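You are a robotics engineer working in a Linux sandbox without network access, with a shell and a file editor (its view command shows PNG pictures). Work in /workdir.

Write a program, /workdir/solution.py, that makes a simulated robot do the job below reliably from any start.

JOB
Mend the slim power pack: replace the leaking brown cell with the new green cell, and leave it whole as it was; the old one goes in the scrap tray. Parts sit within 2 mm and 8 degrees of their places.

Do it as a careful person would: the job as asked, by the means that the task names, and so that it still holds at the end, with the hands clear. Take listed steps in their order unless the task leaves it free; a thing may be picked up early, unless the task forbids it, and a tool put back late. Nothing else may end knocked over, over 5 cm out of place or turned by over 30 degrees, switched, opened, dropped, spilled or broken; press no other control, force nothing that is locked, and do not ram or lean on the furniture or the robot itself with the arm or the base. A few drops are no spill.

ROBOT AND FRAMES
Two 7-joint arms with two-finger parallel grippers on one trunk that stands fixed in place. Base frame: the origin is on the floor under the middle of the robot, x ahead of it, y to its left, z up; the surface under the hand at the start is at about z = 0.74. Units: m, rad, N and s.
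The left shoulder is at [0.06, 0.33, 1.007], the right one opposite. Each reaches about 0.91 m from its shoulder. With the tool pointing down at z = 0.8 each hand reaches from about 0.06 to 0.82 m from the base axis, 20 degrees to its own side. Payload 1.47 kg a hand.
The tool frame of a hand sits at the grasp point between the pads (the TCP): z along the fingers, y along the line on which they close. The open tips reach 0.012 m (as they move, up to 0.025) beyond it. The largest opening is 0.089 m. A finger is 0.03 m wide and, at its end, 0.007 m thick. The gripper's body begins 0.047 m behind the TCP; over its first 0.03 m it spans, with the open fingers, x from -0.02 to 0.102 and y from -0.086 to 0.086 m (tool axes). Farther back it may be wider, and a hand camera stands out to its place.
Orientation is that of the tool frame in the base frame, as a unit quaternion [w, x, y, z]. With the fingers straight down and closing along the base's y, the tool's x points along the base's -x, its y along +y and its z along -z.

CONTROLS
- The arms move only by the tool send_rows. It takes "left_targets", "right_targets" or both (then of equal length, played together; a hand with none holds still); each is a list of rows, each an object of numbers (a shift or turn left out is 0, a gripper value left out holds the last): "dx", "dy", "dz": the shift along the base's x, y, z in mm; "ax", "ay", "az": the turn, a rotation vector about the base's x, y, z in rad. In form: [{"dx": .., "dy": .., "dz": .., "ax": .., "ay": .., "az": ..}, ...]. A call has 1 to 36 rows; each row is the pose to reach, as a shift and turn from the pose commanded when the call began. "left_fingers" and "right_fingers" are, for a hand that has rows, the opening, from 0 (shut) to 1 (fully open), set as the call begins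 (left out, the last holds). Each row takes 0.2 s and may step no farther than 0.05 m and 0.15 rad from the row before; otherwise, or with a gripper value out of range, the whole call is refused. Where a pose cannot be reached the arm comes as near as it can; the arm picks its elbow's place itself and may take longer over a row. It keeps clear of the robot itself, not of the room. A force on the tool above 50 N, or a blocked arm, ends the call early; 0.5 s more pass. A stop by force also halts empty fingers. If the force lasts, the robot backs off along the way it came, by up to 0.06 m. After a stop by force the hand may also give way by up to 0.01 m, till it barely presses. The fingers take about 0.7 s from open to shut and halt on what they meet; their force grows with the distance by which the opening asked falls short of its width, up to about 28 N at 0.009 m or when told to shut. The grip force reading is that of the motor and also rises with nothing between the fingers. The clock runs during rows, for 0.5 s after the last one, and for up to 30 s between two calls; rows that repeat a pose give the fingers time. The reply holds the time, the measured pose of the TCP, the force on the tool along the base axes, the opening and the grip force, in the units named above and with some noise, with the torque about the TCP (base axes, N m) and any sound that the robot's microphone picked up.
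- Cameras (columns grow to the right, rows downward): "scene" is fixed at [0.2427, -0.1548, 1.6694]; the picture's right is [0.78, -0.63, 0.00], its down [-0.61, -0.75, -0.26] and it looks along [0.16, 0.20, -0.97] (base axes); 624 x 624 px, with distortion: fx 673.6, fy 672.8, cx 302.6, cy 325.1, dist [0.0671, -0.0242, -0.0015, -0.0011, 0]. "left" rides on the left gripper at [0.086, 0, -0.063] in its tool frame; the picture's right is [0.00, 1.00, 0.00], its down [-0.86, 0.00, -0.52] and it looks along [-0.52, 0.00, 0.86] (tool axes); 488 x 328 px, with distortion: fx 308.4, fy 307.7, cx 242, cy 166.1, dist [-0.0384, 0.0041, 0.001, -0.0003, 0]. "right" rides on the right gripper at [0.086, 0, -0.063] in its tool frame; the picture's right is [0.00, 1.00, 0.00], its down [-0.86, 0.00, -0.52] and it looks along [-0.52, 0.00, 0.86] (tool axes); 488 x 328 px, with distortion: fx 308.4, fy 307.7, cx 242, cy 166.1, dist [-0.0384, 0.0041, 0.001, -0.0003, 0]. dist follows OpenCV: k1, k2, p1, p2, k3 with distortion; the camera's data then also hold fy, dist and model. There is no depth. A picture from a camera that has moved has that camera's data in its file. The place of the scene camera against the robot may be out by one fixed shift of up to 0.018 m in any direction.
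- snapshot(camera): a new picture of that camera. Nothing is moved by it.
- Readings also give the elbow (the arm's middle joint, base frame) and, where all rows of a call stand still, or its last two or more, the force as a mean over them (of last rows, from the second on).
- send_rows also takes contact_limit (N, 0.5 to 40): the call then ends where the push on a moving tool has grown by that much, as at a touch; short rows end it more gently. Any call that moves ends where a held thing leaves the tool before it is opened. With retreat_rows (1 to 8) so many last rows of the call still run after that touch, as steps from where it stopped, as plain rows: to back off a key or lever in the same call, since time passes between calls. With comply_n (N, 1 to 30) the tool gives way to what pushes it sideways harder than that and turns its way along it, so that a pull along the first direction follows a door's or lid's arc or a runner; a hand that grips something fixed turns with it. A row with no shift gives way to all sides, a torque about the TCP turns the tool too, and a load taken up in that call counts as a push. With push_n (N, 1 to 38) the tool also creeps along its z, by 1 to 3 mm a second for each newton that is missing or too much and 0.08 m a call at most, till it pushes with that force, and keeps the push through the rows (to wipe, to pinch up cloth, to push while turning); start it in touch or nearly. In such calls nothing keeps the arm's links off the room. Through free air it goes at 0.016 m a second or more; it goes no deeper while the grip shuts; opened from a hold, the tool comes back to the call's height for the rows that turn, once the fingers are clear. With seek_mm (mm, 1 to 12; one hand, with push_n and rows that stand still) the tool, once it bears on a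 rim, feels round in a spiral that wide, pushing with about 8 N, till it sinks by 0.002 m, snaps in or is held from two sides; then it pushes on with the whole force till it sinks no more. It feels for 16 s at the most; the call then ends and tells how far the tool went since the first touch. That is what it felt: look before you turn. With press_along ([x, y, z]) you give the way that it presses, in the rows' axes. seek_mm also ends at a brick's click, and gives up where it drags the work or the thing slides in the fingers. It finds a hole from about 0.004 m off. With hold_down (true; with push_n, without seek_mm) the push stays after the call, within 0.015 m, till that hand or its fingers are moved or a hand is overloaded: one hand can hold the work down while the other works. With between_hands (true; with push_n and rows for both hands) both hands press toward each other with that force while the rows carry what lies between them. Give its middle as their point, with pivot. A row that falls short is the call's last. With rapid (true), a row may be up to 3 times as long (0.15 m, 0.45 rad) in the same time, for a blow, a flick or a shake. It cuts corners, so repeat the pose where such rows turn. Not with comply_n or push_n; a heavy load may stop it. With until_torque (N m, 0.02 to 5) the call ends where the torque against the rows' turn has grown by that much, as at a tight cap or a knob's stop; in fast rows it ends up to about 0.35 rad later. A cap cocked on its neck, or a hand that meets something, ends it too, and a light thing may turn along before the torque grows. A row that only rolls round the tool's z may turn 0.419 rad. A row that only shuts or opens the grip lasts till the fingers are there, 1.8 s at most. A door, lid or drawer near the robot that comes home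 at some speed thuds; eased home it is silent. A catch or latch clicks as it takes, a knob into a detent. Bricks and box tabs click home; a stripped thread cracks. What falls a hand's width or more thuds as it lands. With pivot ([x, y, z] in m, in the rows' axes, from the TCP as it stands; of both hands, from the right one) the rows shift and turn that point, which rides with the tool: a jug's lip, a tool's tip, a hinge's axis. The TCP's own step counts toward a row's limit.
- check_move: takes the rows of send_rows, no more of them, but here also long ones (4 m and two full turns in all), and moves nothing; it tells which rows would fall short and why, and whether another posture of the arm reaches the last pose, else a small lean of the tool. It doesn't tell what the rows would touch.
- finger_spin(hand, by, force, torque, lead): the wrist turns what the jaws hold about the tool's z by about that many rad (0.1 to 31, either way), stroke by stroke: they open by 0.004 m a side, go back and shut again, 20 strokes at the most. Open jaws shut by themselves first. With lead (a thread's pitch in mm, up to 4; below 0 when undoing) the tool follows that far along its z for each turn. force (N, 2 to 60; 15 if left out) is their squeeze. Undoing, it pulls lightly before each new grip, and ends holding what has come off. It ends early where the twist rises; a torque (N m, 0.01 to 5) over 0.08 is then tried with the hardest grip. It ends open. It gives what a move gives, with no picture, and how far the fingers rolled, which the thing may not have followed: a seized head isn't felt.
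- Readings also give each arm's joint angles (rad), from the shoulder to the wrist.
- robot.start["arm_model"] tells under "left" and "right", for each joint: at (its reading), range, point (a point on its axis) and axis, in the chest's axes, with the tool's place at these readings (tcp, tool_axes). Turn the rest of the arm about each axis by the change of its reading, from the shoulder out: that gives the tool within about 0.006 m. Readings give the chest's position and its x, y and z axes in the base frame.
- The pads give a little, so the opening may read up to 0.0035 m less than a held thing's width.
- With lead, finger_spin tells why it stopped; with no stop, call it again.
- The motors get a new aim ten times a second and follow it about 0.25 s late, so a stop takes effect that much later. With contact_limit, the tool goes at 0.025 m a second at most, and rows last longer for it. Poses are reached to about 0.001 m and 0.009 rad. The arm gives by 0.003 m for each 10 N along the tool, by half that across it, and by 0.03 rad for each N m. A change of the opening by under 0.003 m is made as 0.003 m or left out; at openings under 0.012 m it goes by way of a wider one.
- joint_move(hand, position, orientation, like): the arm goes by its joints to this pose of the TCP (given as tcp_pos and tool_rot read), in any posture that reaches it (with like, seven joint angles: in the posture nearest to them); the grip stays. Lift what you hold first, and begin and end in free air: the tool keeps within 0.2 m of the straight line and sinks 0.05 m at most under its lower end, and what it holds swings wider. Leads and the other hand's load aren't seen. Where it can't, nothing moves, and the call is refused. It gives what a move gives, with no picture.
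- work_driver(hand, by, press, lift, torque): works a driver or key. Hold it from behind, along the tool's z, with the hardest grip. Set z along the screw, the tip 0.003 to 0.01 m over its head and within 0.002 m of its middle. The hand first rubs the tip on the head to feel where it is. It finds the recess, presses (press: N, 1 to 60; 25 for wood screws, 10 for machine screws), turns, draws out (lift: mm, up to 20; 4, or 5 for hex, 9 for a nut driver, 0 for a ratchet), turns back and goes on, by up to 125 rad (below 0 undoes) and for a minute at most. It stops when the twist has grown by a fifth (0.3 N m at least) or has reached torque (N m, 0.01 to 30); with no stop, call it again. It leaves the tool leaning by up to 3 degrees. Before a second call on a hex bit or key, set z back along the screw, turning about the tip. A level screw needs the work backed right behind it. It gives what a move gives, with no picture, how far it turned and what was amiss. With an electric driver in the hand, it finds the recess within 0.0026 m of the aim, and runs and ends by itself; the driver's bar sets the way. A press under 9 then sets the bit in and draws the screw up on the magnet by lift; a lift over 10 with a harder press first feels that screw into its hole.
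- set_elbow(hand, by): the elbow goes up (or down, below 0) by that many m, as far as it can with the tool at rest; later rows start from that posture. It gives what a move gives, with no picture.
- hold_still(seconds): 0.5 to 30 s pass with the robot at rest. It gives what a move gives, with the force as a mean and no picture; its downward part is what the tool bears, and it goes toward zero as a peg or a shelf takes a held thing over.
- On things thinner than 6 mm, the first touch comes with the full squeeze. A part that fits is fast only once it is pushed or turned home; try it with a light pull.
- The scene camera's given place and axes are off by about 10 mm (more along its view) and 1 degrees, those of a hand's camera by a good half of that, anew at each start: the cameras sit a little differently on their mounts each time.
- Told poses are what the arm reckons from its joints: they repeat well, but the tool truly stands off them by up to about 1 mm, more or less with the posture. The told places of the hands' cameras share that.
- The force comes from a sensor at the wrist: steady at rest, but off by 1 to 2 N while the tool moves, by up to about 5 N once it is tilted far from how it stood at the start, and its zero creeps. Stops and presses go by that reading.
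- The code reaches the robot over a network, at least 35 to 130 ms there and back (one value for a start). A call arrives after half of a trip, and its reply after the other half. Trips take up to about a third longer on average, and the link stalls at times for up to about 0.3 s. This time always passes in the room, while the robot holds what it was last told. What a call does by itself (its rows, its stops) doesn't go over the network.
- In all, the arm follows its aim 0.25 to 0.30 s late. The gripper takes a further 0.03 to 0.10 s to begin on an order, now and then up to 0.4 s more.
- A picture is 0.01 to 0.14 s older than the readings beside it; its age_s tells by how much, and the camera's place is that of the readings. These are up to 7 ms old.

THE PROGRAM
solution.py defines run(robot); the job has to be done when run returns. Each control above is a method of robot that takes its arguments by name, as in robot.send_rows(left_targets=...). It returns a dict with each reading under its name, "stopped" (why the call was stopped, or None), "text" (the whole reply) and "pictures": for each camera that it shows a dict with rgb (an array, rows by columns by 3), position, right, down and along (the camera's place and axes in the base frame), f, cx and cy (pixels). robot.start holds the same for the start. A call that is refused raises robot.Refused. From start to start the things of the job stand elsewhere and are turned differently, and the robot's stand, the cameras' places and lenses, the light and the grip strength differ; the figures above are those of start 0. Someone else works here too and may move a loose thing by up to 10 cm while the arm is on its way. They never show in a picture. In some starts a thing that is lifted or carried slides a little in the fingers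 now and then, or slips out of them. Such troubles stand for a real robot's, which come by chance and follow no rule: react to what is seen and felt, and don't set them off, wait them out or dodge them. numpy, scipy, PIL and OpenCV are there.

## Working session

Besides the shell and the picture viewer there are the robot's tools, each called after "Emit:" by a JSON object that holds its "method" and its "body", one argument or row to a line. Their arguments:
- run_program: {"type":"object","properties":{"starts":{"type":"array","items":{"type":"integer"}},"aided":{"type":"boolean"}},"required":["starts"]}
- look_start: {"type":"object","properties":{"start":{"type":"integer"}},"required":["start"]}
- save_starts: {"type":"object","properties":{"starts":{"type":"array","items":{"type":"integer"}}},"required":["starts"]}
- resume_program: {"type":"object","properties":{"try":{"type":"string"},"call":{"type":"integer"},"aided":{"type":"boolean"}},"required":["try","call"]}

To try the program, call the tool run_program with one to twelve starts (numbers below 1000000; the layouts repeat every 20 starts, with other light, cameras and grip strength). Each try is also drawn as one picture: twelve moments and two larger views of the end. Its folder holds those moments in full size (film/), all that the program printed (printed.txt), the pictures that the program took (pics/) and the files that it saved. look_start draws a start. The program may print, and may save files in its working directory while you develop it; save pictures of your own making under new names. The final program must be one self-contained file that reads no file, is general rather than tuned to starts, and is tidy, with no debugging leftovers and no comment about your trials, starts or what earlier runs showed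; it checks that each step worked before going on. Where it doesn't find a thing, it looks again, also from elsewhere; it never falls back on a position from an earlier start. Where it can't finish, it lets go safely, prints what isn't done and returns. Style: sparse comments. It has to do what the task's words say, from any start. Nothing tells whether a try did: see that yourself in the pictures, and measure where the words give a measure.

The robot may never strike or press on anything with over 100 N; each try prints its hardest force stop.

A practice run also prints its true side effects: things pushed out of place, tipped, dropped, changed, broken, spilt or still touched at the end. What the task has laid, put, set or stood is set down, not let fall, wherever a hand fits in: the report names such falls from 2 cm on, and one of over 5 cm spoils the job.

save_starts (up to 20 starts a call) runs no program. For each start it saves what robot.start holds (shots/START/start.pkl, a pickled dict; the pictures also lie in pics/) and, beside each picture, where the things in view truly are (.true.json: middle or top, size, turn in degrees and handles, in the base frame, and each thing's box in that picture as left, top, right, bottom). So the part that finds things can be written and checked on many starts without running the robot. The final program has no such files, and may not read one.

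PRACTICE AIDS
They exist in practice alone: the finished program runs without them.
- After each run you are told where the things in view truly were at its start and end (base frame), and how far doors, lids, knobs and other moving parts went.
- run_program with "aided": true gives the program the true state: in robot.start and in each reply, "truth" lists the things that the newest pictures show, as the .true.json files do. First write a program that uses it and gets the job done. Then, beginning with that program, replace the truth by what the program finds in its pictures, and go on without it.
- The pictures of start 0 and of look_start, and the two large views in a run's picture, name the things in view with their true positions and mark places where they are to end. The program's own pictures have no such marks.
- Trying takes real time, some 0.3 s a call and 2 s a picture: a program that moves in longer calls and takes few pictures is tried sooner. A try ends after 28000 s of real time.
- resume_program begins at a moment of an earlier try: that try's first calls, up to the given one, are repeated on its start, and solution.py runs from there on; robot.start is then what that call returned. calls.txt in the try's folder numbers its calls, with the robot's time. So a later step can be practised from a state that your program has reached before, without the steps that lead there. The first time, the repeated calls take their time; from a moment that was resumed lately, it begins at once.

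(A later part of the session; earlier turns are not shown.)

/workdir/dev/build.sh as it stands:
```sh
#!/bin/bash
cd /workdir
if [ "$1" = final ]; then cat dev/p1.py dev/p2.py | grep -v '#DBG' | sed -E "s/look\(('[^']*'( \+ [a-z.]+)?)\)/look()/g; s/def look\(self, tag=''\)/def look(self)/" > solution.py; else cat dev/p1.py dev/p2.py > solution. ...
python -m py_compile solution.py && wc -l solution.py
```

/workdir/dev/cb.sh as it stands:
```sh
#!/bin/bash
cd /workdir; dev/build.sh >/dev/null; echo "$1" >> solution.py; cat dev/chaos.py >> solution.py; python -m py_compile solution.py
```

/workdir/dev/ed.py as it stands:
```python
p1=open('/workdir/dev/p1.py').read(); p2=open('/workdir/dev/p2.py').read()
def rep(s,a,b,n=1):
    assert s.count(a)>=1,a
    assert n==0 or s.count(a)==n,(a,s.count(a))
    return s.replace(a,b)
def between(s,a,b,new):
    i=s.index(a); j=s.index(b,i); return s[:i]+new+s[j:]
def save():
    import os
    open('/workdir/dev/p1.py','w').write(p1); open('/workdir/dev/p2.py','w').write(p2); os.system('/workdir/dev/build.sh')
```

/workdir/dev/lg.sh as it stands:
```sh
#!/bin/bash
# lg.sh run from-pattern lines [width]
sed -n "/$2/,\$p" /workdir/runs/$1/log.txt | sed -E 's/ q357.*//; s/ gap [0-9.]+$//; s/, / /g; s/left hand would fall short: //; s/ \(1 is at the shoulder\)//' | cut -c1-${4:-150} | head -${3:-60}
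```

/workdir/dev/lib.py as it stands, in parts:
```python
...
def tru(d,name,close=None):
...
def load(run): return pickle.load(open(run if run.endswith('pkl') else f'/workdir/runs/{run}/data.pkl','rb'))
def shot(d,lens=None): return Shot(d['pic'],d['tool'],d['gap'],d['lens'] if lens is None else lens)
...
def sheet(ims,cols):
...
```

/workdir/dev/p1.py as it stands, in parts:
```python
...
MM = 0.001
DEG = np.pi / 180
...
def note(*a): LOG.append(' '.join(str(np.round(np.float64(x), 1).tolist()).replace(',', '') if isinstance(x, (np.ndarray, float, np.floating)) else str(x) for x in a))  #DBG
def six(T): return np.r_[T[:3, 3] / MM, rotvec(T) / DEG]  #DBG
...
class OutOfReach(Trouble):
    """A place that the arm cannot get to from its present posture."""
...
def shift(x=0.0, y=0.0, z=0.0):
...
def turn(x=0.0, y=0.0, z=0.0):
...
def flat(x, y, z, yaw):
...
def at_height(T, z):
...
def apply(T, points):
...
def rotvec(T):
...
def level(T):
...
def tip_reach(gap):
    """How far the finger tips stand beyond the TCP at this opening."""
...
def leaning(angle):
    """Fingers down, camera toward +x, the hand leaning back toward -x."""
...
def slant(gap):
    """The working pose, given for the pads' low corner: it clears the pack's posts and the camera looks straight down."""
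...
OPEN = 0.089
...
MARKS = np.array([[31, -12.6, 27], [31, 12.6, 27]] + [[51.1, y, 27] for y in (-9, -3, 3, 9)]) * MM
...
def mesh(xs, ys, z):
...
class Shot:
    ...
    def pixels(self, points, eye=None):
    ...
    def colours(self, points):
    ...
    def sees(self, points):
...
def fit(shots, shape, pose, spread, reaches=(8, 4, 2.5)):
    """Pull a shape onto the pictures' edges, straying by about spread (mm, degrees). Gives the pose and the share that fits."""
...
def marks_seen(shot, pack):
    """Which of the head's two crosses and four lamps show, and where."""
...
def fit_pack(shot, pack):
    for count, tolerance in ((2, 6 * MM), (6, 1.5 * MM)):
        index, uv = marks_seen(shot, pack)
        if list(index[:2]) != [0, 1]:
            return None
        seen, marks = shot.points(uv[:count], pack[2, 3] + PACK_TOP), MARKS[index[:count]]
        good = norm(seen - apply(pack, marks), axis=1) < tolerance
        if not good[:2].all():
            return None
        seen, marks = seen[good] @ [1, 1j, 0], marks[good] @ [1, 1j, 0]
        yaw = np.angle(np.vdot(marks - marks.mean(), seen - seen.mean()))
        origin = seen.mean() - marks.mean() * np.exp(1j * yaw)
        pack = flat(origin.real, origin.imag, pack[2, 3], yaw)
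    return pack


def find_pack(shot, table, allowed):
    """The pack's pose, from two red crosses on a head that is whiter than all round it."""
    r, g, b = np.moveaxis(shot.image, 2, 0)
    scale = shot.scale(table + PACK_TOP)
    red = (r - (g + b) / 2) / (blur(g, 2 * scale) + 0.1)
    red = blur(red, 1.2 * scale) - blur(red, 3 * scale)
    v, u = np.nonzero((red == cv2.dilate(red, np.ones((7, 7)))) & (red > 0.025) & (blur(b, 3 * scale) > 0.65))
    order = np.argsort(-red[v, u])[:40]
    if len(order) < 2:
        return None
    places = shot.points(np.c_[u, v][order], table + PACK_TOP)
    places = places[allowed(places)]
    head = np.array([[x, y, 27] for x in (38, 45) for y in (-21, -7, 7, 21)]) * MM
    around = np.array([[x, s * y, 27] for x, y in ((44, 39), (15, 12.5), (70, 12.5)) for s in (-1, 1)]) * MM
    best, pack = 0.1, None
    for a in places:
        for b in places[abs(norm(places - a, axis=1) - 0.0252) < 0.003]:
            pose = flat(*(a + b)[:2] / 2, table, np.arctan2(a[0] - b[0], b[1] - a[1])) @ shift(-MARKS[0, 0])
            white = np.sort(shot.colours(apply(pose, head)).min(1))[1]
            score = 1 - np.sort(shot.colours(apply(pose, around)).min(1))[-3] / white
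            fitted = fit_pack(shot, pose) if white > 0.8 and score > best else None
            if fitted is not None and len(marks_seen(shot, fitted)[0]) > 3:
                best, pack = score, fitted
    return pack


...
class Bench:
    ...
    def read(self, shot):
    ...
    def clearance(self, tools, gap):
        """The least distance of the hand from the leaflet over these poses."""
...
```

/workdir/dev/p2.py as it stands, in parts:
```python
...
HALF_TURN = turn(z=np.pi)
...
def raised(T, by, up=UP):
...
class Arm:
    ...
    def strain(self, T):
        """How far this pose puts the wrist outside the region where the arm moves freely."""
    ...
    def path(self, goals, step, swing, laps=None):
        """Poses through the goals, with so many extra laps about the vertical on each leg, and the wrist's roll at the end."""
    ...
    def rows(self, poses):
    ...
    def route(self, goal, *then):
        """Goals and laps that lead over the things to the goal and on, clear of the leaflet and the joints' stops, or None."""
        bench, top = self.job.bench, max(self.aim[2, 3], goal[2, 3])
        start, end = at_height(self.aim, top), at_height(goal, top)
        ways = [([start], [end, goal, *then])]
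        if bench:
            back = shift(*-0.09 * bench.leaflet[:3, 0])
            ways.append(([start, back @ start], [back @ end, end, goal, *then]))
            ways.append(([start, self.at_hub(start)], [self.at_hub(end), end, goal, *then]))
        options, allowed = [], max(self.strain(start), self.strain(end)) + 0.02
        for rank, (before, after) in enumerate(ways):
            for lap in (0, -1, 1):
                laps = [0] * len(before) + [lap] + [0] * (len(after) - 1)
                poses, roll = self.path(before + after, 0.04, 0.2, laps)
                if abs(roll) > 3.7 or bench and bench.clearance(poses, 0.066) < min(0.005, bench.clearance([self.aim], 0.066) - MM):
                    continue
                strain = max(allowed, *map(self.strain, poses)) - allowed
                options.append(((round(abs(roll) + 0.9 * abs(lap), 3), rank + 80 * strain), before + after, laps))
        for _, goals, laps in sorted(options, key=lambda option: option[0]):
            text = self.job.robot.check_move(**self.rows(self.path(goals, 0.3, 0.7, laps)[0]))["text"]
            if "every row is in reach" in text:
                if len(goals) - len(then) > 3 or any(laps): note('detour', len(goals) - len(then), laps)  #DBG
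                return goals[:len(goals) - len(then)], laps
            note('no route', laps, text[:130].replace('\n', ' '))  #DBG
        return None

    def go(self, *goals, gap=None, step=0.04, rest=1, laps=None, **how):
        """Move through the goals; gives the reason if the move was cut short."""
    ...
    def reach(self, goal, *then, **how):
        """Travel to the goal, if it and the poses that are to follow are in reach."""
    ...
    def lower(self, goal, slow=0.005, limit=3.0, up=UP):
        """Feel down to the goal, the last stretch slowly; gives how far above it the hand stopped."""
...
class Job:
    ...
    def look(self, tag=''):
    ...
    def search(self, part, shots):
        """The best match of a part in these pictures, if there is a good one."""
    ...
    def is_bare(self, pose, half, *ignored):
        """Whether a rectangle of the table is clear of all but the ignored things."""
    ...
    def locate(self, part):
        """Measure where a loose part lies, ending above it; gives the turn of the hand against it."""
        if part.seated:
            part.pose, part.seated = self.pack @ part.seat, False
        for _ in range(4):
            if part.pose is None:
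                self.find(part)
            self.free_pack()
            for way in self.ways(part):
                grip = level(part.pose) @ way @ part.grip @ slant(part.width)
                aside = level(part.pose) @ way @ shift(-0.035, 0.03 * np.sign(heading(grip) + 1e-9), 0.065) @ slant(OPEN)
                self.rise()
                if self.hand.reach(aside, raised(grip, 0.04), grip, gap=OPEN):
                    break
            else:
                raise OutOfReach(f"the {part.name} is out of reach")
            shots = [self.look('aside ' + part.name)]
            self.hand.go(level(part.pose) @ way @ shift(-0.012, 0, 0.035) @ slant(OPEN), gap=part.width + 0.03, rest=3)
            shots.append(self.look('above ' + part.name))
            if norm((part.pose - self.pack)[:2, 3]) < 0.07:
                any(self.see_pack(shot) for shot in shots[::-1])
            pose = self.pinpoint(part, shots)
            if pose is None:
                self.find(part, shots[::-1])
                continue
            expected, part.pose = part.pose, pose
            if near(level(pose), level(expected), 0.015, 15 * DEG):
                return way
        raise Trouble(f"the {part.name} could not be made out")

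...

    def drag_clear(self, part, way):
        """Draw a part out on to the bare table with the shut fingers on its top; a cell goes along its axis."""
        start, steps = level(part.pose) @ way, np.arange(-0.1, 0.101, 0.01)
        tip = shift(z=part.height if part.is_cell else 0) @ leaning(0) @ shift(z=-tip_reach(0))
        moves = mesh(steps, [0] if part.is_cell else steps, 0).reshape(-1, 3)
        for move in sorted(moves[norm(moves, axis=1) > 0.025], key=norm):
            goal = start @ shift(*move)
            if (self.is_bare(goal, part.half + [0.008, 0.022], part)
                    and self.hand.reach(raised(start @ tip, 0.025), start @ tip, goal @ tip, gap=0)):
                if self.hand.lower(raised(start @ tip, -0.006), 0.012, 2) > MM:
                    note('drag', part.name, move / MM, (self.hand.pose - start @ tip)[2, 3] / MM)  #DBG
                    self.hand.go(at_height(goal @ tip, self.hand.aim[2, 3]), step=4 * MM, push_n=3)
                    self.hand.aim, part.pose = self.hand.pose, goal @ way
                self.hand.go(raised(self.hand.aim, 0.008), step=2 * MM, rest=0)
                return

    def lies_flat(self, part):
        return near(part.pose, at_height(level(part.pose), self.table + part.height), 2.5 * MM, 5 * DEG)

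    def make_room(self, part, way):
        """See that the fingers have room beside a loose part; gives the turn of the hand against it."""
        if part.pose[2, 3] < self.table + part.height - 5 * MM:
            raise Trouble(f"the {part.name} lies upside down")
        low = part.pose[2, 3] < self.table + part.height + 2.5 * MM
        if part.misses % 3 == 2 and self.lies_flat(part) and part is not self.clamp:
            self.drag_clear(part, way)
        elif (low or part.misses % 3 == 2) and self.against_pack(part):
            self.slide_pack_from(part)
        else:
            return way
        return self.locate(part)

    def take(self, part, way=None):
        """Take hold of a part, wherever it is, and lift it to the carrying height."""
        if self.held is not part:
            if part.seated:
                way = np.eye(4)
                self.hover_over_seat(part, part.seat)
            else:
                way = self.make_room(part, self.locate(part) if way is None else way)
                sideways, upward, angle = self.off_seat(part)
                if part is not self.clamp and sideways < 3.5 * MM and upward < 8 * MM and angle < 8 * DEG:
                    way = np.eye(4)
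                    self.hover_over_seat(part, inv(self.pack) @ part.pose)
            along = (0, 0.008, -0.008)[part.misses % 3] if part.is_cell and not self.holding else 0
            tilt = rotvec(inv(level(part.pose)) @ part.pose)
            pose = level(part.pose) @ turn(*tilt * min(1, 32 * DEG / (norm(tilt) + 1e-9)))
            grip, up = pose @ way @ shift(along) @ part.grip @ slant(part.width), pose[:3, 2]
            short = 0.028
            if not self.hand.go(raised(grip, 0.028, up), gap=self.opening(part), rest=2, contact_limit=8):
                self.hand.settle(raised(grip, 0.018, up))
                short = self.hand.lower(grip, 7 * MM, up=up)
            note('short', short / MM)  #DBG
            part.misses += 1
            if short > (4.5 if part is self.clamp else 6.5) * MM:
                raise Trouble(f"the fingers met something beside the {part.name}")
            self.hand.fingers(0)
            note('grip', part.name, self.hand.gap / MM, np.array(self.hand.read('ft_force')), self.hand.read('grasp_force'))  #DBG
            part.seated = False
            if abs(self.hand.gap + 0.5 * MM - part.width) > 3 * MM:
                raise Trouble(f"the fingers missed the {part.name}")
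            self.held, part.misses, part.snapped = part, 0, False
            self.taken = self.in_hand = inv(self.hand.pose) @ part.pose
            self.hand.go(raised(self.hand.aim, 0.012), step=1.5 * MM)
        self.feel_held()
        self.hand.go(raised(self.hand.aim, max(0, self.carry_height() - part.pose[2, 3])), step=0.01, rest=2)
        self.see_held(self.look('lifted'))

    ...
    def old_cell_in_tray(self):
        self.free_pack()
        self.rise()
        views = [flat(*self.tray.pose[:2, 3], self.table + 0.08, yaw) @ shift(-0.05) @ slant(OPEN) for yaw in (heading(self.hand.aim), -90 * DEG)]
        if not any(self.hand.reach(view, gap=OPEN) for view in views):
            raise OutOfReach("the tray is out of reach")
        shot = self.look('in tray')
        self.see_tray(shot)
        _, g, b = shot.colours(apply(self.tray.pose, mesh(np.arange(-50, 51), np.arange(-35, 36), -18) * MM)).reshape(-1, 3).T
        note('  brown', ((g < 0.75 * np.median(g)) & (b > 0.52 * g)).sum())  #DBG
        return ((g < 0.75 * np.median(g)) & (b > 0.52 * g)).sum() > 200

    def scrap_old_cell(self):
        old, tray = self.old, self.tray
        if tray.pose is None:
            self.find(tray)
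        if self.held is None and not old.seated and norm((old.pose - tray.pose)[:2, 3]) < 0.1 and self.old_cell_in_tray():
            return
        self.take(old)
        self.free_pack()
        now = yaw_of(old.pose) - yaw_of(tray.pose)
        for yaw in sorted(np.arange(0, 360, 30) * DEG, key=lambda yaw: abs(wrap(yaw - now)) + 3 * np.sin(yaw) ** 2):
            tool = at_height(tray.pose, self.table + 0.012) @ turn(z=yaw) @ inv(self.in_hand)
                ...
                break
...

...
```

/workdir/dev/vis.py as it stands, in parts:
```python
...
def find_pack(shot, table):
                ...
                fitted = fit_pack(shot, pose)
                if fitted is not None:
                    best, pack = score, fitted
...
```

View /tmp/m.png

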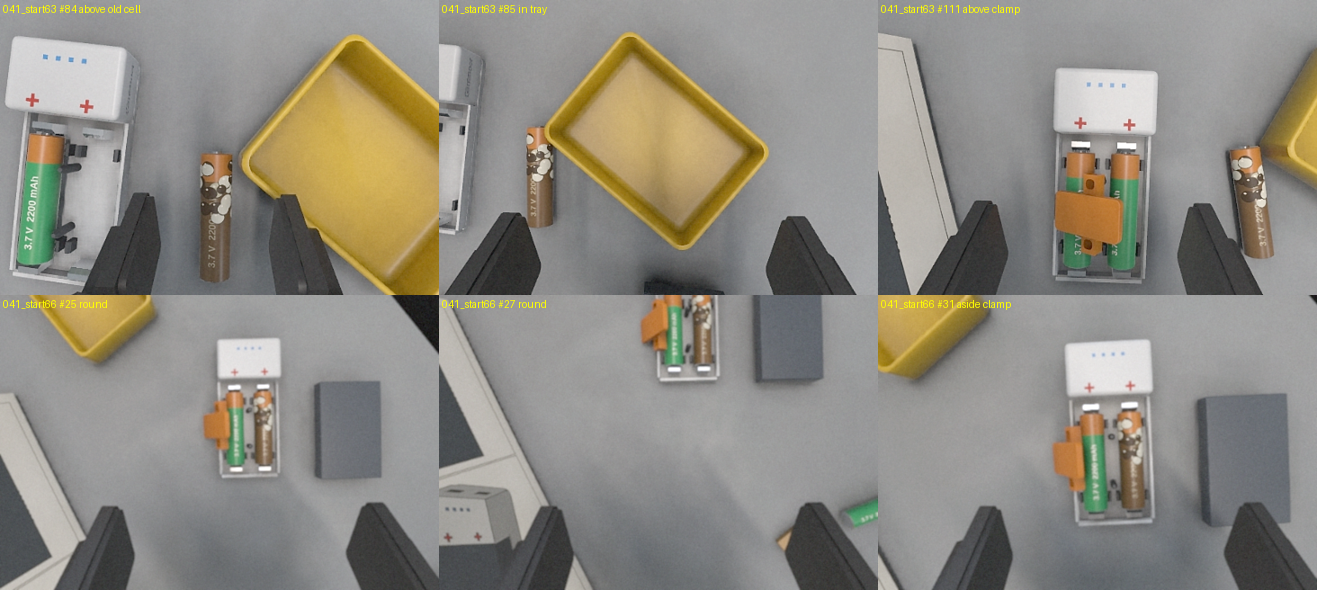

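```bash
cd /workdir; cat > /tmp/a.py <<'E'
exec(open('/workdir/dev/lib.py').read())
import pickle
out=[]
for f in sorted(glob.glob('runs/0[234]*/data.pkl')):
    try: D=pickle.load(open(f,'rb'))
    except Exception: continue
    for i,d in enumerate(D):
        if not d.get('truth') or d.get('held') : continue
        if d['tag'] not in('in tray','survey','round'): continue
        T=tru(d,'tray');o=tru(d,'old')
        if T is None: continue
        s=shot(d)
        P=apply(T,mesh(np.arange(-50,51),np.arange(-35,36),-18)*MM)
        if s.sees(P).mean()<0.97: continue
        T,sh=fit([s],tray_shape,T,(5,5,.5,.3,.3,5),(14,6,2.5))
        inside=o is not None and norm((o-T)[:2,3])<0.04
        out.append((f.split('/')[1],i,d['tag'],inside,s.colours(apply(level(T),mesh(np.arange(-50,51),np.arange(-35,36),-18)*MM))))
pickle.dump(out,open('/tmp/tray.pkl','wb'));print(len(out),sum(o[3] for o in out))
E
python /tmp/a.py; dev/lg.sh 041_start61 'TROUBLE the cover did not go home' 50 150 | grep -v 'no route' | head -44; echo; dev/lg.sh 041_start79 'CHAOS drop clamp' 30 170
```

```text
221 73
TROUBLE the cover did not go home [(' pack' [0.57 -0.077 0.753] -98.0 0) (' cell' [0.56 -0.059 0.752] -98.0 2) ('cover' [0.573 -0.06 0.757] -98.0 0)]
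awkward 39.6
#87 aside cover t 624.4
#88 above cover t 626.1
  pack [-0.1 0.2 -0.2] 2 err [-5.3 -2.5 0.3 0.1] tilt 0
  pinpoint cover share 100.0 z 6.8 tilt [0.6 0.2] err [0.9 -0.5 -0.4 -0.0] tilt 0
  off seat 6.5 -0.2 0.7
short 0.2
grip cover 53.8 [0.9 -1.7 4.6] 27.7
#89 lifted t 638.5
  held cover [0.0 0.4 -0.8 0.0 -0.7 -0.1] 54.8 err [0.0 -0.5 -1.3 0.1] tilt 0
spot [-10.0 -90.0 20.0]
#90 aside t 641.3
  held cover [0.5 0.3 -0.4 0.0 -0.1 0.1] 60.3 err [1.1 -0.1 -1.1 0.3] tilt 1
 stop left touch's [1.8 -2.1 1.4]
set down cover 6.5
#91 high t 644.7
  held cover [0.5 0.3 -0.1 0.0 -0.1 0.1] 58.9 err [0.5 -0.1 -0.4 0.3] tilt 0
TROUBLE the cover came down on something [(' pack' [0.479 -0.066 0.754] -98.0 0) (' cell' [0.469 -0.048 0.752] -98.0 2) ('cover' [0.481 -0.049 0.757] 
awkward 39.5
spot [-10.0 -180.0 20.0]
#92 aside t 649.4
  held cover [0.5 0.3 -0.4 0.0 -0.3 0.0] 61.6 err [1.3 0.2 -0.4 0.2] tilt 0
 stop left touch's [1.6 -2.2 2.6]
set down cover 6.7
#93 high t 653.5
  held cover [0.5 0.2 0.0 0.0 -0.0 0.2] 58.9 err [0.9 -0.8 0.0 0.2] tilt 0
TROUBLE the cover came down on something [(' pack' [0.389 -0.053 0.754] -98.0 0) (' cell' [0.379 -0.036 0.752] -98.0 2) ('cover' [0.392 -0.036 0.757] 
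awkward 39.5
spot [100.0 -180.0 20.0]
#94 aside t 658.1
  held cover [0.5 0.3 -0.3 0.0 -0.2 0.2] 60.3 err [0.8 -0.3 -0.8 0.3] tilt 1
 stop left touch's [1.3 -1.9 2.2]
set down cover 6.8
#95 high t 661.2
  held cover [0.5 0.2 -0.1 0.0 -0.3 0.2] 60.3 err [1.1 0.0 -0.2 -0.0] tilt 1
TROUBLE the cover came down on something [(' pack' [0.375 -0.162 0.754] -98.0 1) (' cell' [0.365 -0.145 0.753] -99.0 3) ('cover' [0.377 -0.145 0.757] 
awkward 39.5
spot [210.0 -180.0 20.0]
#96 aside t 665.9
  held cover [0.5 0.3 -0.5 0.0 -0.3 0.1] 61.6 err [0.5 0.3 -1.1 0.0] tilt 0
 stop left touch's [1.4 -2.0 2.5]
set down cover 6.5
#97 high t 670.3

CHAOS drop clamp [-37.5 -4.0 23.2]
 stop left the held thing left the tool [0.4 -0.4 0.2]
TROUBLE the left hand was stopped on its way [(' pack' [0.629 0.059 0.753] -94.0 0) ('clamp' [0.631 0.075 0.783] -94.0 1) (' cell' [0.643 0.074 0.752] -94.0 0) (' cell' [
awkward 0.0
#24 aside clamp t 190.4
#25 above clamp t 192.2
  pack [-0.2 -0.4 0.1] 6 err [0.1 0.3 -0.1 0.3] tilt 0
search clamp 100.0 err [0.8 0.2 -1.8 -0.4] tilt 0
TROUBLE the clamp is out of reach [(' pack' [0.629 0.059 0.753] -94.0 0) ('clamp' [0.688 0.109 0.746] 58.0 0) (' cell' [0.643 0.074 0.752] -94.0 0) (' cell' [0.399 0.281 
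  unwinding [0.5 0.3 -0.4 1.9 0.8 0.7 -1.9] [0.6 0.4 -0.5 1.9 0.9 0.8 -1.9] [658.7 180.2 929.0]
  unwinding [0.5 0.2 -0.4 2.1 0.8 0.4 -1.9] [0.5 0.2 -0.4 2.1 0.8 0.4 -1.9] [663.0 251.8 964.8]
  unwinding [0.5 0.0 -0.4 2.3 0.8 0.0 -1.9] [0.5 -0.0 -0.4 2.3 0.8 -0.0 -1.9] [639.9 324.7 1003.9]
  unwinding [0.6 0.0 -0.3 2.3 0.6 0.0 -1.3] [0.6 0.0 -0.3 2.3 0.6 -0.0 -1.3] [627.2 173.6 1012.7]
  unwinding [0.7 0.0 -0.1 2.3 0.3 0.0 -0.6] [0.7 -0.0 -0.1 2.3 0.3 0.0 -0.6] [569.9 29.0 1019.3]
  unwinding [0.8 0.0 0.0 2.3 0.0 0.0 0.0] [0.8 0.0 0.0 2.3 0.0 -0.0 -0.0] [474.0 -95.8 1022.0]
  unwinding [0.8 0.1 0.0 2.1 0.0 0.4 0.0] [0.8 0.1 0.0 2.1 0.0 0.4 0.0] [482.1 -104.7 978.9]
  unwinding [0.8 0.3 0.0 1.8 0.0 0.8 0.0] [0.8 0.3 0.0 1.8 -0.0 0.8 0.0] [474.9 -97.0 949.0]
  unwinding [0.8 0.4 0.0 1.6 0.0 1.2 0.0] [0.8 0.4 0.0 1.6 -0.0 1.2 0.0] [455.4 -77.2 933.8]
unwound [0.5 0.5 -0.4 1.6 0.8 1.1 -1.9] [0.8 0.4 0.0 1.6 -0.0 1.2 0.0]
awkward 0.0
TROUBLE the clamp is out of reach [(' pack' [0.629 0.059 0.753] -94.0 0) ('clamp' [0.688 0.109 0.746] 58.0 0) (' cell' [0.643 0.074 0.752] -94.0 0) (' cell' [0.399 0.281 
  unwinding [0.8 0.3 0.0 1.8 -0.0 0.8 0.0] [0.8 0.3 0.0 1.8 -0.0 0.8 0.0] [475.0 -97.9 949.0]
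  unwinding [0.8 0.1 0.0 2.1 -0.0 0.4 0.0] [0.8 0.1 0.0 2.1 -0.0 0.4 -0.0] [481.1 -105.4 978.5]
  unwinding [0.8 0.0 0.0 2.3 -0.0 0.0 0.0] [0.8 0.0 0.0 2.3 0.0 0.0 -0.0] [472.8 -98.4 1022.2]
  unwinding [0.8 0.0 0.0 2.3 -0.0 0.0 0.0] [0.8 0.0 0.0 2.3 0.0 0.0 -0.0] [473.2 -97.3 1022.1]
  unwinding [0.8 0.0 0.0 2.3 -0.0 0.0 0.0] [0.8 -0.0 0.0 2.3 0.0 0.0 -0.0] [473.6 -96.5 1022.1]
  unwinding [0.8 0.0 0.0 2.3 0.0 0.0 0.0] [0.8 -0.0 0.0 2.3 0.0 0.0 -0.0] [473.5 -96.5 1022.1]
  unwinding [0.8 0.1 0.0 2.1 0.0 0.4 0.0] [0.8 0.1 0.0 2.1 -0.0 0.4 0.0] [482.1 -104.4 979.3]
  unwinding [0.8 0.3 0.0 1.8 0.0 0.8 0.0] [0.8 0.3 0.0 1.8 -0.0 0.8 0.0] [474.8 -97.4 948.3]
  unwinding [0.8 0.4 0.0 1.6 0.0 1.2 0.0] [0.8 0.4 0.0 1.6 -0.0 1.2 0.0] [455.5 -77.0 932.7]
```

```bash
cd /workdir; grep -B22 'TROUBLE the cover did not go home' runs/041_start61/log.txt | cut -c1-150 | sed 's/ q357.*//'; cat > /tmp/a.py <<'E'
exec(open('/workdir/dev/lib.py').read())
D=load('041_start61');ims=[]
for i in (84,85,86,88):
    d=D[i];s=shot(d);pk=D[i+1]['pack']
    im=Image.fromarray((255*(s.image/2.2).clip(0,1)**0.65).astype('uint8'));dr=ImageDraw.Draw(im)
    for x,y in s.pixels(apply(pk,MARKS)): dr.ellipse((x-2,y-2,x+2,y+2),outline=(0,255,0))
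    for x,y in marks_seen(s,pk)[1]: dr.ellipse((x-1,y-1,x+1,y+1),fill=(255,0,255))
    dr.text((3,3),str(i)+d['tag'],fill=(255,255,0));ims.append(im)
sheet(ims,2)
E
python /tmp/a.py; grep -h '^  pack' runs/03[3-9]*/log.txt runs/04*/log.txt | python -c "
import sys,re,collections,numpy as np
R=collections.defaultdict(list)
for l in sys.stdin:
    m=re.search(r'\] (\d) err (\[.*?\])',l)
    if m: e=eval(m[2]);R[m[1]].append([np.hypot(e[0],e[1]),abs(e[3])])
for k in sorted(R): A=np.array(R[k]);print(k,len(A),np.percentile(A,[50,95,100],0).round(1).tolist(),(A[:,0]>2.5).sum())
"
```

```text
  pack [-0.1 0.3 -0.1] 6 err [0.5, 0.5, 0.3, -0.3] tilt 0
  held cover [-0.5 0.1 0.1 -0.0 -0.4 0.1] 39.7 err [0.1, 0.3, -1.4, 0.0] tilt 0
#82 line up cover t 588.2 gap 53.8
  pack [0.1 -0.3 0.1] 6 err [0.6, 0.2, 0.3, -0.2] tilt 0
  held cover [-0.5 0.1 0.1 0.0 -0.5 0.1] 39.7 err [0.1, -0.2, -0.9, -0.5] tilt 1
 stop left touch's [1.6 -1.7 2.3]
set down cover 0.6
#83 aside cover t 602.6 gap 88.9
#84 above cover t 604.4 gap 83.9
  pack [1.1 0.8 0.1] 6 err [-0.2, -0.3, 0.3, -0.1] tilt 0
  pinpoint cover share 97.3 z 8.1 tilt [-0.3 0.7] err [0.9, 0.1, -0.1, -0.2] tilt 0
  off seat 1.0 1.1 0.7
 stop left touch's [-0.2 -0.3 1.0]
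touch 0.8
   heard: snap
 stop left touch's [-1.0 0.4 2.4]
pressed [2.3 -3.5 0.4 0.9 0.2 -0.0] ['heard: snap']
#85 aside cover t 619.6 gap 88.9
#86 above cover t 621.4 gap 83.9
  pack [-2.4 1.0 0.4] 2 err [-5.2, -2.7, 0.3, 0.3] tilt 0
  pinpoint cover share 98.2 z 6.7 tilt [1.6 0.1] err [1.0, -0.6, -0.5, -0.0] tilt 0
  off seat 6.5 -0.3 1.7
TROUBLE the cover did not go home [(' pack', [0.57, -0.077, 0.753], -98.0, 0), (' cell', [0.56, -0.059, 0.752], -98.0, 2), ('cover', [0.573, -0.06, 0.
2 2 [[5.9, 0.2], [5.9, 0.3], [5.9, 0.3]] 2
6 1046 [[0.7, 0.3], [1.3, 0.6], [2.9, 0.8]] 7
```

View /tmp/m.png

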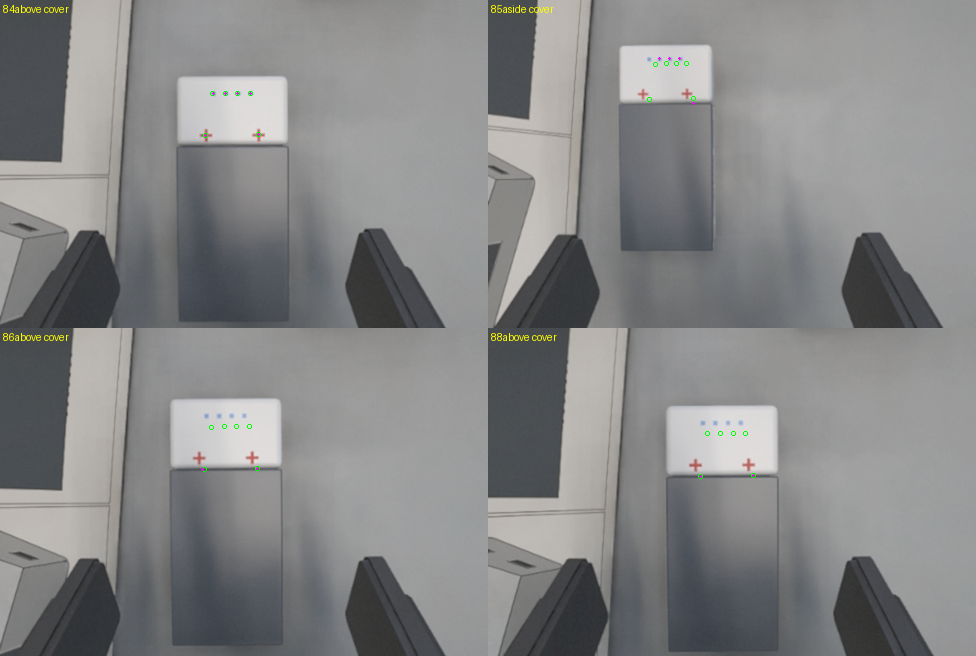

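```bash
cd /workdir; cat > /tmp/a.py <<'E'
exec(open('/workdir/dev/lib.py').read())
T=pickle.load(open('/tmp/tray.pkl','rb'))
def longest(mask):
    n,lab,st,_=cv2.connectedComponentsWithStats(np.uint8(mask));return st[1:,4].max() if n>1 else 0
F={}
for run,i,tag,inside,c in T:
    r,g,b=np.moveaxis(c,2,0)
    mg=np.median(g)
    f=dict(old=((g<.75*mg)&(b>.52*g)).sum(),
      a=((g<.75*mg)&(r>1.12*np.median(r/g)*g)).sum(),
      b=((r>1.12*np.median(r/g)*g)).sum(),
      c=((g<.65*mg)&(b>.52*g)).sum(),
      d=((g<.7*cv2.morphologyEx(g,cv2.MORPH_CLOSE,np.ones((25,25))))&(b>.45*g)).sum(),
      e=((g<.7*cv2.morphologyEx(g,cv2.MORPH_CLOSE,np.ones((25,25))))&(r>1.05*np.median(r/g)*g)).sum())
    for k,v in f.items(): F.setdefault((k,inside),[]).append((int(v),run[:3]+run[9:],i,tag[:2]))
for k in sorted(F): v=sorted(F[k]);print(k,v[:4] if k[1] else v[-4:],v[len(v)//2][0])
E
python /tmp/a.py
```

```text
('a', False) [(455, '03940', 1, 'su'), (536, '03734', 3, 'su'), (536, '03834', 3, 'su'), (587, '03947', 1, 'su')] 49
('a', np.True_) [(302, '03729', 113, 'su'), (303, '02830', 75, 'ro'), (316, '03950', 40, 'ro'), (374, '02512', 39, 'in')] 563
('b', False) [(455, '03940', 1, 'su'), (543, '03834', 3, 'su'), (545, '03734', 3, 'su'), (587, '03947', 1, 'su')] 49
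('b', np.True_) [(368, '03729', 113, 'su'), (375, '02830', 75, 'ro'), (430, '03950', 40, 'ro'), (499, '02512', 39, 'in')] 657
('c', False) [(8, '03946', 3, 'su'), (11, '02726', 3, 'su'), (46, '04163', 85, 'in'), (155, '03947', 2, 'su')] 0
('c', np.True_) [(199, '02725', 34, 'in'), (227, '03831', 41, 'in'), (228, '04059', 23, 'in'), (231, '02518', 21, 'in')] 293
('d', False) [(29, '04163', 85, 'in'), (32, '03945', 1, 'su'), (34, '02517', 3, 'su'), (173, '03947', 2, 'su')] 1
('d', np.True_) [(471, '04059', 23, 'in'), (488, '04058', 21, 'in'), (498, '04053', 21, 'in'), (499, '02725', 34, 'in')] 626
('e', False) [(924, '04163', 85, 'in'), (940, '03940', 1, 'su'), (991, '03947', 1, 'su'), (1005, '02621', 3, 'su')] 435
('e', np.True_) [(893, '03729', 113, 'su'), (1030, '03950', 40, 'ro'), (1071, '03734', 133, 'su'), (1073, '03734', 144, 'su')] 1407
('old', False) [(108, '0206', 3, 'su'), (109, '0209', 3, 'su'), (162, '03947', 2, 'su'), (249, '04163', 85, 'in')] 5
('old', np.True_) [(316, '04058', 21, 'in'), (325, '03733', 53, 'in'), (342, '02518', 21, 'in'), (346, '02013', 21, 'in')] 451
```

```bash
cd /workdir; cat > /tmp/e.py <<'E'
exec(open('/workdir/dev/ed.py').read())
p2=between(p2,"        _, g, b = shot.colours(apply(self.tray.pose","    def scrap_old_cell",'''        _, g, b = np.moveaxis(shot.colours(apply(self.tray.pose, mesh(np.arange(-50, 51), np.arange(-35, 36), -18) * MM)), 2, 0)
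        floor = cv2.morphologyEx(g, cv2.MORPH_CLOSE, np.ones((25, 25)))
        note('  brown', ((g < 0.7 * floor) & (b > 0.45 * g)).sum())  #DBG
        return ((g < 0.7 * floor) & (b > 0.45 * g)).sum() > 300

''')
p1=rep(p1,'''        if not good[:2].all():
            return None''','''        if not good[:2].all() or good.sum() < min(count, 4):
            return None''')
p1=rep(p1,"if fitted is not None and len(marks_seen(shot, fitted)[0]) > 3:","if fitted is not None:")
p2=rep(p2,'''            text = self.job.robot.check_move(**self.rows(self.path(goals, 0.3, 0.7, laps)[0]))["text"]
            if "every row is in reach" in text:
                if len(goals) - len(then) > 3 or any(laps): note('detour', len(goals) - len(then), laps)  #DBG
                return goals[:len(goals) - len(then)], laps
            note('no route', laps, text[:130].replace('\\n', ' '))  #DBG
        return None
''','''            if self.can_go(*goals, laps=laps):
                if len(goals) - len(then) > 3 or any(laps): note('detour', len(goals) - len(then), laps)  #DBG
                return goals[:len(goals) - len(then)], laps
        return None

    def can_go(self, *goals, laps=None):
        text = self.job.robot.check_move(**self.rows(self.path(goals, 0.3, 0.7, laps)[0]))["text"]
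        if "every row is in reach" not in text: note('no route', laps, text[:130].replace('\\n', ' '))  #DBG
        return "every row is in reach" in text
''')
p2=rep(p2,'''                if part is not self.clamp and sideways < 3.5 * MM and upward < 8 * MM and angle < 8 * DEG:
''','''                if part is not self.clamp and sideways < (3.5 if part.is_cell else 12) * MM and upward < 8 * MM and angle < 8 * DEG:
''')
p2=between(p2,"            along = (0, 0.008, -0.008)[part.misses % 3]","            short = 0.028",'''            grip, up = self.grip_on(part, way)
''')
p2=rep(p2,'''    def take(self, part, way=None):''','''    def grip_on(self, part, way):
        """The tool's pose on a part and the direction away from it, tilted with the part as far as the arm allows."""
        along = (0, 0.008, -0.008)[part.misses % 3] if part.is_cell and not self.holding else 0
        tilt = rotvec(inv(level(part.pose)) @ part.pose)
        for most in (32, 22, 12, 0):
            pose = level(part.pose) @ turn(*tilt * min(1, most * DEG / (norm(tilt) + 1e-9)))
            grip, up = pose @ way @ shift(along) @ part.grip @ slant(part.width), pose[:3, 2]
            if self.hand.can_go(raised(grip, 0.028, up), grip):
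                return grip, up
        raise OutOfReach(f"the {part.name} is out of reach")

    def take(self, part, way=None):''')
p2=between(p2,"    def drag_clear(self, part, way):","    def lies_flat",'''    def drag_clear(self, part):
        """Draw a part to where it has room and is in easy reach, with the shut fingers on its top; a cell goes along its axis."""
        start, steps = level(part.pose), np.arange(-0.12, 0.121, 0.01)
        moves = mesh(steps, [0] if part.is_cell else steps, 0).reshape(-1, 3)

        def cost(move):
            grips = [start @ shift(*move) @ way @ part.grip @ slant(OPEN) for way in (np.eye(4), HALF_TURN)]
            return norm(move) + 3 * min(self.hand.strain(T) + 2 * max(0, 0.025 - self.bench.clearance([T], OPEN)) for T in grips)

        for move in sorted(moves[norm(moves, axis=1) > 0.025], key=cost)[:60]:
            goal = start @ shift(*move)
            for yaw in np.array([0, 180, 90, -90, 45, -45]) * DEG if self.is_bare(goal, part.half + [0.008, 0.022], part) else ():
                tip = flat(0, 0, part.height if part.is_cell else 0, yaw) @ leaning(0) @ shift(z=-tip_reach(0))
                if self.hand.reach(raised(start @ tip, 0.025), start @ tip, goal @ tip, gap=0):
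                    if self.hand.lower(raised(start @ tip, -0.006), 0.012, 2) > MM:
                        note('drag', part.name, move / MM, yaw / DEG, (self.hand.pose - start @ tip)[2, 3] / MM)  #DBG
                        self.hand.go(at_height(goal @ tip, self.hand.aim[2, 3]), step=4 * MM, push_n=3)
                        self.hand.aim, part.pose = self.hand.pose, goal
                    self.hand.go(raised(self.hand.aim, 0.008), step=2 * MM, rest=0)
                    return

''')
p2=rep(p2,"self.drag_clear(part, way)","self.drag_clear(part)")
p2=rep(p2,'''        if part.misses % 3 == 2 and self.lies_flat''','''        steep = part.pose[2, 2] < np.cos(42 * DEG)
        if part.misses % 3 == 2 and self.lies_flat''')
p2=rep(p2,"elif (low or part.misses % 3 == 2)","elif (low or steep or part.misses % 3 == 2)")
p2=rep(p2,'''            else:
                raise OutOfReach(f"the {part.name} is out of reach")
            shots = [self.look('aside ''','''            else:
                part.misses += 1
                if part.misses % 2 == 0 and self.lies_flat(part):
                    self.drag_clear(part)
                    continue
                raise OutOfReach(f"the {part.name} is out of reach")
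            shots = [self.look('aside ''')
save()
E
python /tmp/e.py && cat > /tmp/a.py <<'E'
exec(open('/workdir/dev/lib.py').read())
D=load('041_start61')
for i in (85,86,88):
    s=shot(D[i]);p=fit_pack(s,D[i]['pack']);q=find_pack(s,D[i]['pack'][2,3],lambda P:np.ones(len(P),bool))
    print(i,p is None,None if q is None else six(inv(tru(D[i],'pack'))@q))
import itertools
n=0;bad=0;lost=0
for f in sorted(glob.glob('runs/039*/data.pkl')+glob.glob('runs/040*/data.pkl')):
    D=load(f)
    for d in D[4:]:
        if not d['tag'].startswith(('line','over','cal','hold','before','cells')) : continue
        t=tru(d,'pack')
        if t is None: continue
        s=shot(d)
        for k in range(2):
            v=np.random.randn(3)*[.003,.003,.03]
            p=fit_pack(s,d['pack']@flat(v[0],v[1],0,v[2]))
            if p is None: p=find_pack(s,d['pack'][2,3],lambda P:np.ones(len(P),bool))
            n+=1
            if p is None: lost+=1;print('lost',f,d['tag'])
            elif norm((p-t)[:2,3])>.003: bad+=1;print('bad',f,d['tag'],six(inv(t)@p))
print(n,bad,lost)
E
python /tmp/a.py | tail -20
```

```text
1428 solution.py
85 True [0.31 0.16 0.3  0.   0.   0.07]
86 True [0.26 0.25 0.3  0.   0.   0.04]
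88 True [0.12 0.17 0.3  0.   0.   0.08]
690 0 0
```

```bash
cd /workdir; dev/cb.sh "SEED=5;PROB=0.7;DIST=[0,8,15,22,30,40,60];WHO=['cover','clamp','old cell','new cell']"
```

```text
(no output)
```

Emit:
{"method": "run_program", "body": {
  "starts": [61,63,66,79],
  "aided": true
}}

```text
start 61: the program ran to its end; ended at 578 s after 463 calls; force stops 0; side effects: none; picture: runs/042_start61/film.png
truly, at the start (base frame, m): slim power pack middle [0.523, -0.052, 0.753], turned -70.0 degrees; green cell middle [0.454, 0.053, 0.748], turned 158.0 degrees; cell cover middle [0.517, -0.036, 0.757], turned -70.0 degrees; w scrap top [0.475, -0.24, 0.744], turned -90.0 degrees; scrap tray middle [0.475, -0.24, 0.755], turned -90.0 degrees; cell rest middle [0.475, 0.2, 0.75], turned -90.0 degrees; leaflet middle [0.733, -0.064, 0.873], turned -102.0 degrees; refill board middle [0.455, -0.58, 0.757], turned -90.0 degrees
truly, at the end (base frame, m): slim power pack middle [0.53, -0.056, 0.753], turned -69.0 degrees; cell cover middle [0.524, -0.04, 0.757], turned -69.0 degrees; leaking brown cell middle [0.475, -0.24, 0.752], turned -62.0 degrees; w scrap top [0.475, -0.24, 0.744], turned -90.0 degrees; leaflet middle [0.733, -0.064, 0.873], turned -102.0 degrees; scrap tray middle [0.475, -0.24, 0.755], turned -90.0 degrees; cell rest middle [0.475, 0.2, 0.75], turned -90.0 degrees
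CHAOS drop cover [-1.1 -38.2 29.0]
the left hand was stopped on its way  82.9
CHAOS drop clamp [-0.2 -0.0 18.9]
the clamp slipped out of the fingers  169.5
CHAOS drop old cell [5.5 -3.0 32.2]
the left hand was stopped on its way  253.5
CHAOS drop cover [-1.6 -11.5 29.0]
the left hand was stopped on its way  472.6
The pack is mended and the old cell is in the scrap tray.

start 63: the program ran to its end; ended at 679 s after 506 calls; force stops 0; side effects: none; picture: runs/042_start63/film.png
truly, at the start (base frame, m): slim power pack middle [0.568, 0.02, 0.753], turned -96.0 degrees; green cell middle [0.485, 0.066, 0.748], turned -95.0 degrees; cell cover middle [0.569, 0.038, 0.757], turned -96.0 degrees; w scrap top [0.419, -0.104, 0.744], turned -38.0 degrees; cell rest middle [0.475, 0.2, 0.75], turned -90.0 degrees; scrap tray middle [0.419, -0.104, 0.755], turned -38.0 degrees; black charging insert middle [0.425, 0.455, 0.756], turned -107.0 degrees; brass thumb nut middle [0.535, 0.468, 0.755], turned 90.0 degrees; nut board middle [0.535, 0.495, 0.747], turned -90.0 degrees
truly, at the end (base frame, m): slim power pack middle [0.567, 0.02, 0.753], turned -95.0 degrees; cell cover middle [0.569, 0.037, 0.757], turned -95.0 degrees; leaking brown cell middle [0.41, -0.11, 0.752], turned -43.0 degrees; w scrap top [0.41, -0.11, 0.744], turned -44.0 degrees; leaflet middle [0.757, 0.015, 0.873], turned -84.0 degrees; scrap tray middle [0.41, -0.11, 0.755], turned -44.0 degrees; cell rest middle [0.475, 0.2, 0.75], turned -90.0 degrees; ink refill middle [0.455, -0.55, 0.797], turned -90.0 degrees; refill board middle [0.455, -0.58, 0.757], turned -90.0 degrees; refill spring middle [0.455, -0.61, 0.754], turned -90.0 degrees; ballpoint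 barrel middle [0.475, -0.75, 0.793], turned -90.0 degrees
CHAOS drop cover [-0.5 -28.4 29.0]
the left hand was stopped on its way  85.1
the cover came down on something  161.7
the clamp is not in its place in the pack  195.9
CHAOS drop old cell [3.7 -12.0 32.0]
the left hand was stopped on its way  280.4
the fingers met something beside the old c 302.2
the tray has moved  328.6
CHAOS drop new cell [-1.2 -1.8 32.0]
the left hand was stopped on its way  379.6
CHAOS drop clamp [-10.1 -3.6 23.2]
the left hand was stopped on its way  516.9
CHAOS drop cover [-30.4 -29.1 29.0]
the left hand was stopped on its way  554.9
The pack is mended and the old cell is in the scrap tray.

start 66: the program ran to its end; ended at 739 s after 526 calls; force stops 0; side effects: none; picture: runs/042_start66/film.png
truly, at the start (base frame, m): slim power pack middle [0.382, -0.013, 0.753], turned -128.0 degrees; green cell middle [0.357, 0.236, 0.748], turned 161.0 degrees; cell cover middle [0.393, 0.001, 0.757], turned -128.0 degrees; w scrap top [0.425, -0.19, 0.744], turned -90.0 degrees; scrap tray middle [0.425, -0.19, 0.755], turned -90.0 degrees; cell rest middle [0.425, 0.25, 0.75], turned -90.0 degrees; leaflet middle [0.683, 0.015, 0.873], turned -103.0 degrees; refill board middle [0.405, -0.53, 0.757], turned -90.0 degrees; refill spring middle [0.405, -0.56, 0.754], turned -90.0 degrees
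truly, at the end (base frame, m): slim power pack middle [0.443, 0.108, 0.753], turned -114.0 degrees; cell clamp middle [0.477, 0.118, 0.757], turned -115.0 degrees; green cell middle [0.461, 0.117, 0.752], turned -114.0 degrees; green cell middle [0.357, 0.236, 0.748], turned 161.0 degrees; cell cover middle [0.325, 0.058, 0.75], turned -128.0 degrees; leaking brown cell middle [0.438, 0.127, 0.752], turned -114.0 degrees; w scrap top [0.425, -0.19, 0.744], turned -90.0 degrees; cell rest middle [0.425, 0.25, 0.75], turned -90.0 degrees; leaflet middle [0.683, 0.015, 0.873], turned -103.0 degrees; ink refill middle [0.405, -0.5, 0.797], turned -90.0 degrees; scrap tray middle [0.425, -0.19, 0.755], turned -90.0 degrees; refill board middle [0.405, -0.53, 0.757], turned -90.0 degrees
CHAOS drop cover [-0.6 -18.0 29.1]
the left hand was stopped on its way  83.7
CHAOS drop clamp [1.8 18.2 23.3]
the left hand was stopped on its way  183.3
the clamp was not found  293.4
the clamp was not found  336.0
the clamp was not found  379.5
Stopped because the clamp was not found. Not done: take the clamp out; tell the cells apart; put the old cell in the scrap tray; fit the new cell; put the clamp back; put the cover back.

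start 79: the program ran to its end; ended at 531 s after 396 calls; force stops 0; side effects: none; picture: runs/042_start79/film.png
truly, at the start (base frame, m): slim power pack middle [0.631, 0.079, 0.753], turned -66.0 degrees; green cell middle [0.399, 0.281, 0.748], turned 176.0 degrees; cell cover middle [0.624, 0.095, 0.757], turned -66.0 degrees; w scrap top [0.611, -0.082, 0.744], turned -160.0 degrees; scrap tray middle [0.611, -0.082, 0.755], turned -160.0 degrees; cell rest middle [0.409, 0.2, 0.75], turned -123.0 degrees; leaflet middle [0.82, -0.08, 0.873], turned -92.0 degrees; black charging insert middle [0.475, 0.455, 0.756], turned -107.0 degrees
truly, at the end (base frame, m): slim power pack middle [0.632, 0.079, 0.753], turned -66.0 degrees; cell cover middle [0.625, 0.094, 0.757], turned -66.0 degrees; leaking brown cell middle [0.609, -0.08, 0.752], turned -131.0 degrees; w scrap top [0.611, -0.082, 0.744], turned -161.0 degrees; scrap tray middle [0.611, -0.082, 0.755], turned -161.0 degrees; leaflet middle [0.82, -0.08, 0.873], turned -92.0 degrees; cell rest middle [0.409, 0.2, 0.75], turned -123.0 degrees; refill board middle [0.505, -0.58, 0.757], turned -90.0 degrees
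CHAOS drop cover [0.2 0.2 21.1]
the cover slipped out of the fingers  103.0
CHAOS drop clamp [-37.5 0.0 23.3]
the left hand was stopped on its way  181.5
CHAOS drop cover [-1.3 -11.4 29.0]
the left hand was stopped on its way  405.3
The pack is mended and the old cell is in the scrap tray.
```

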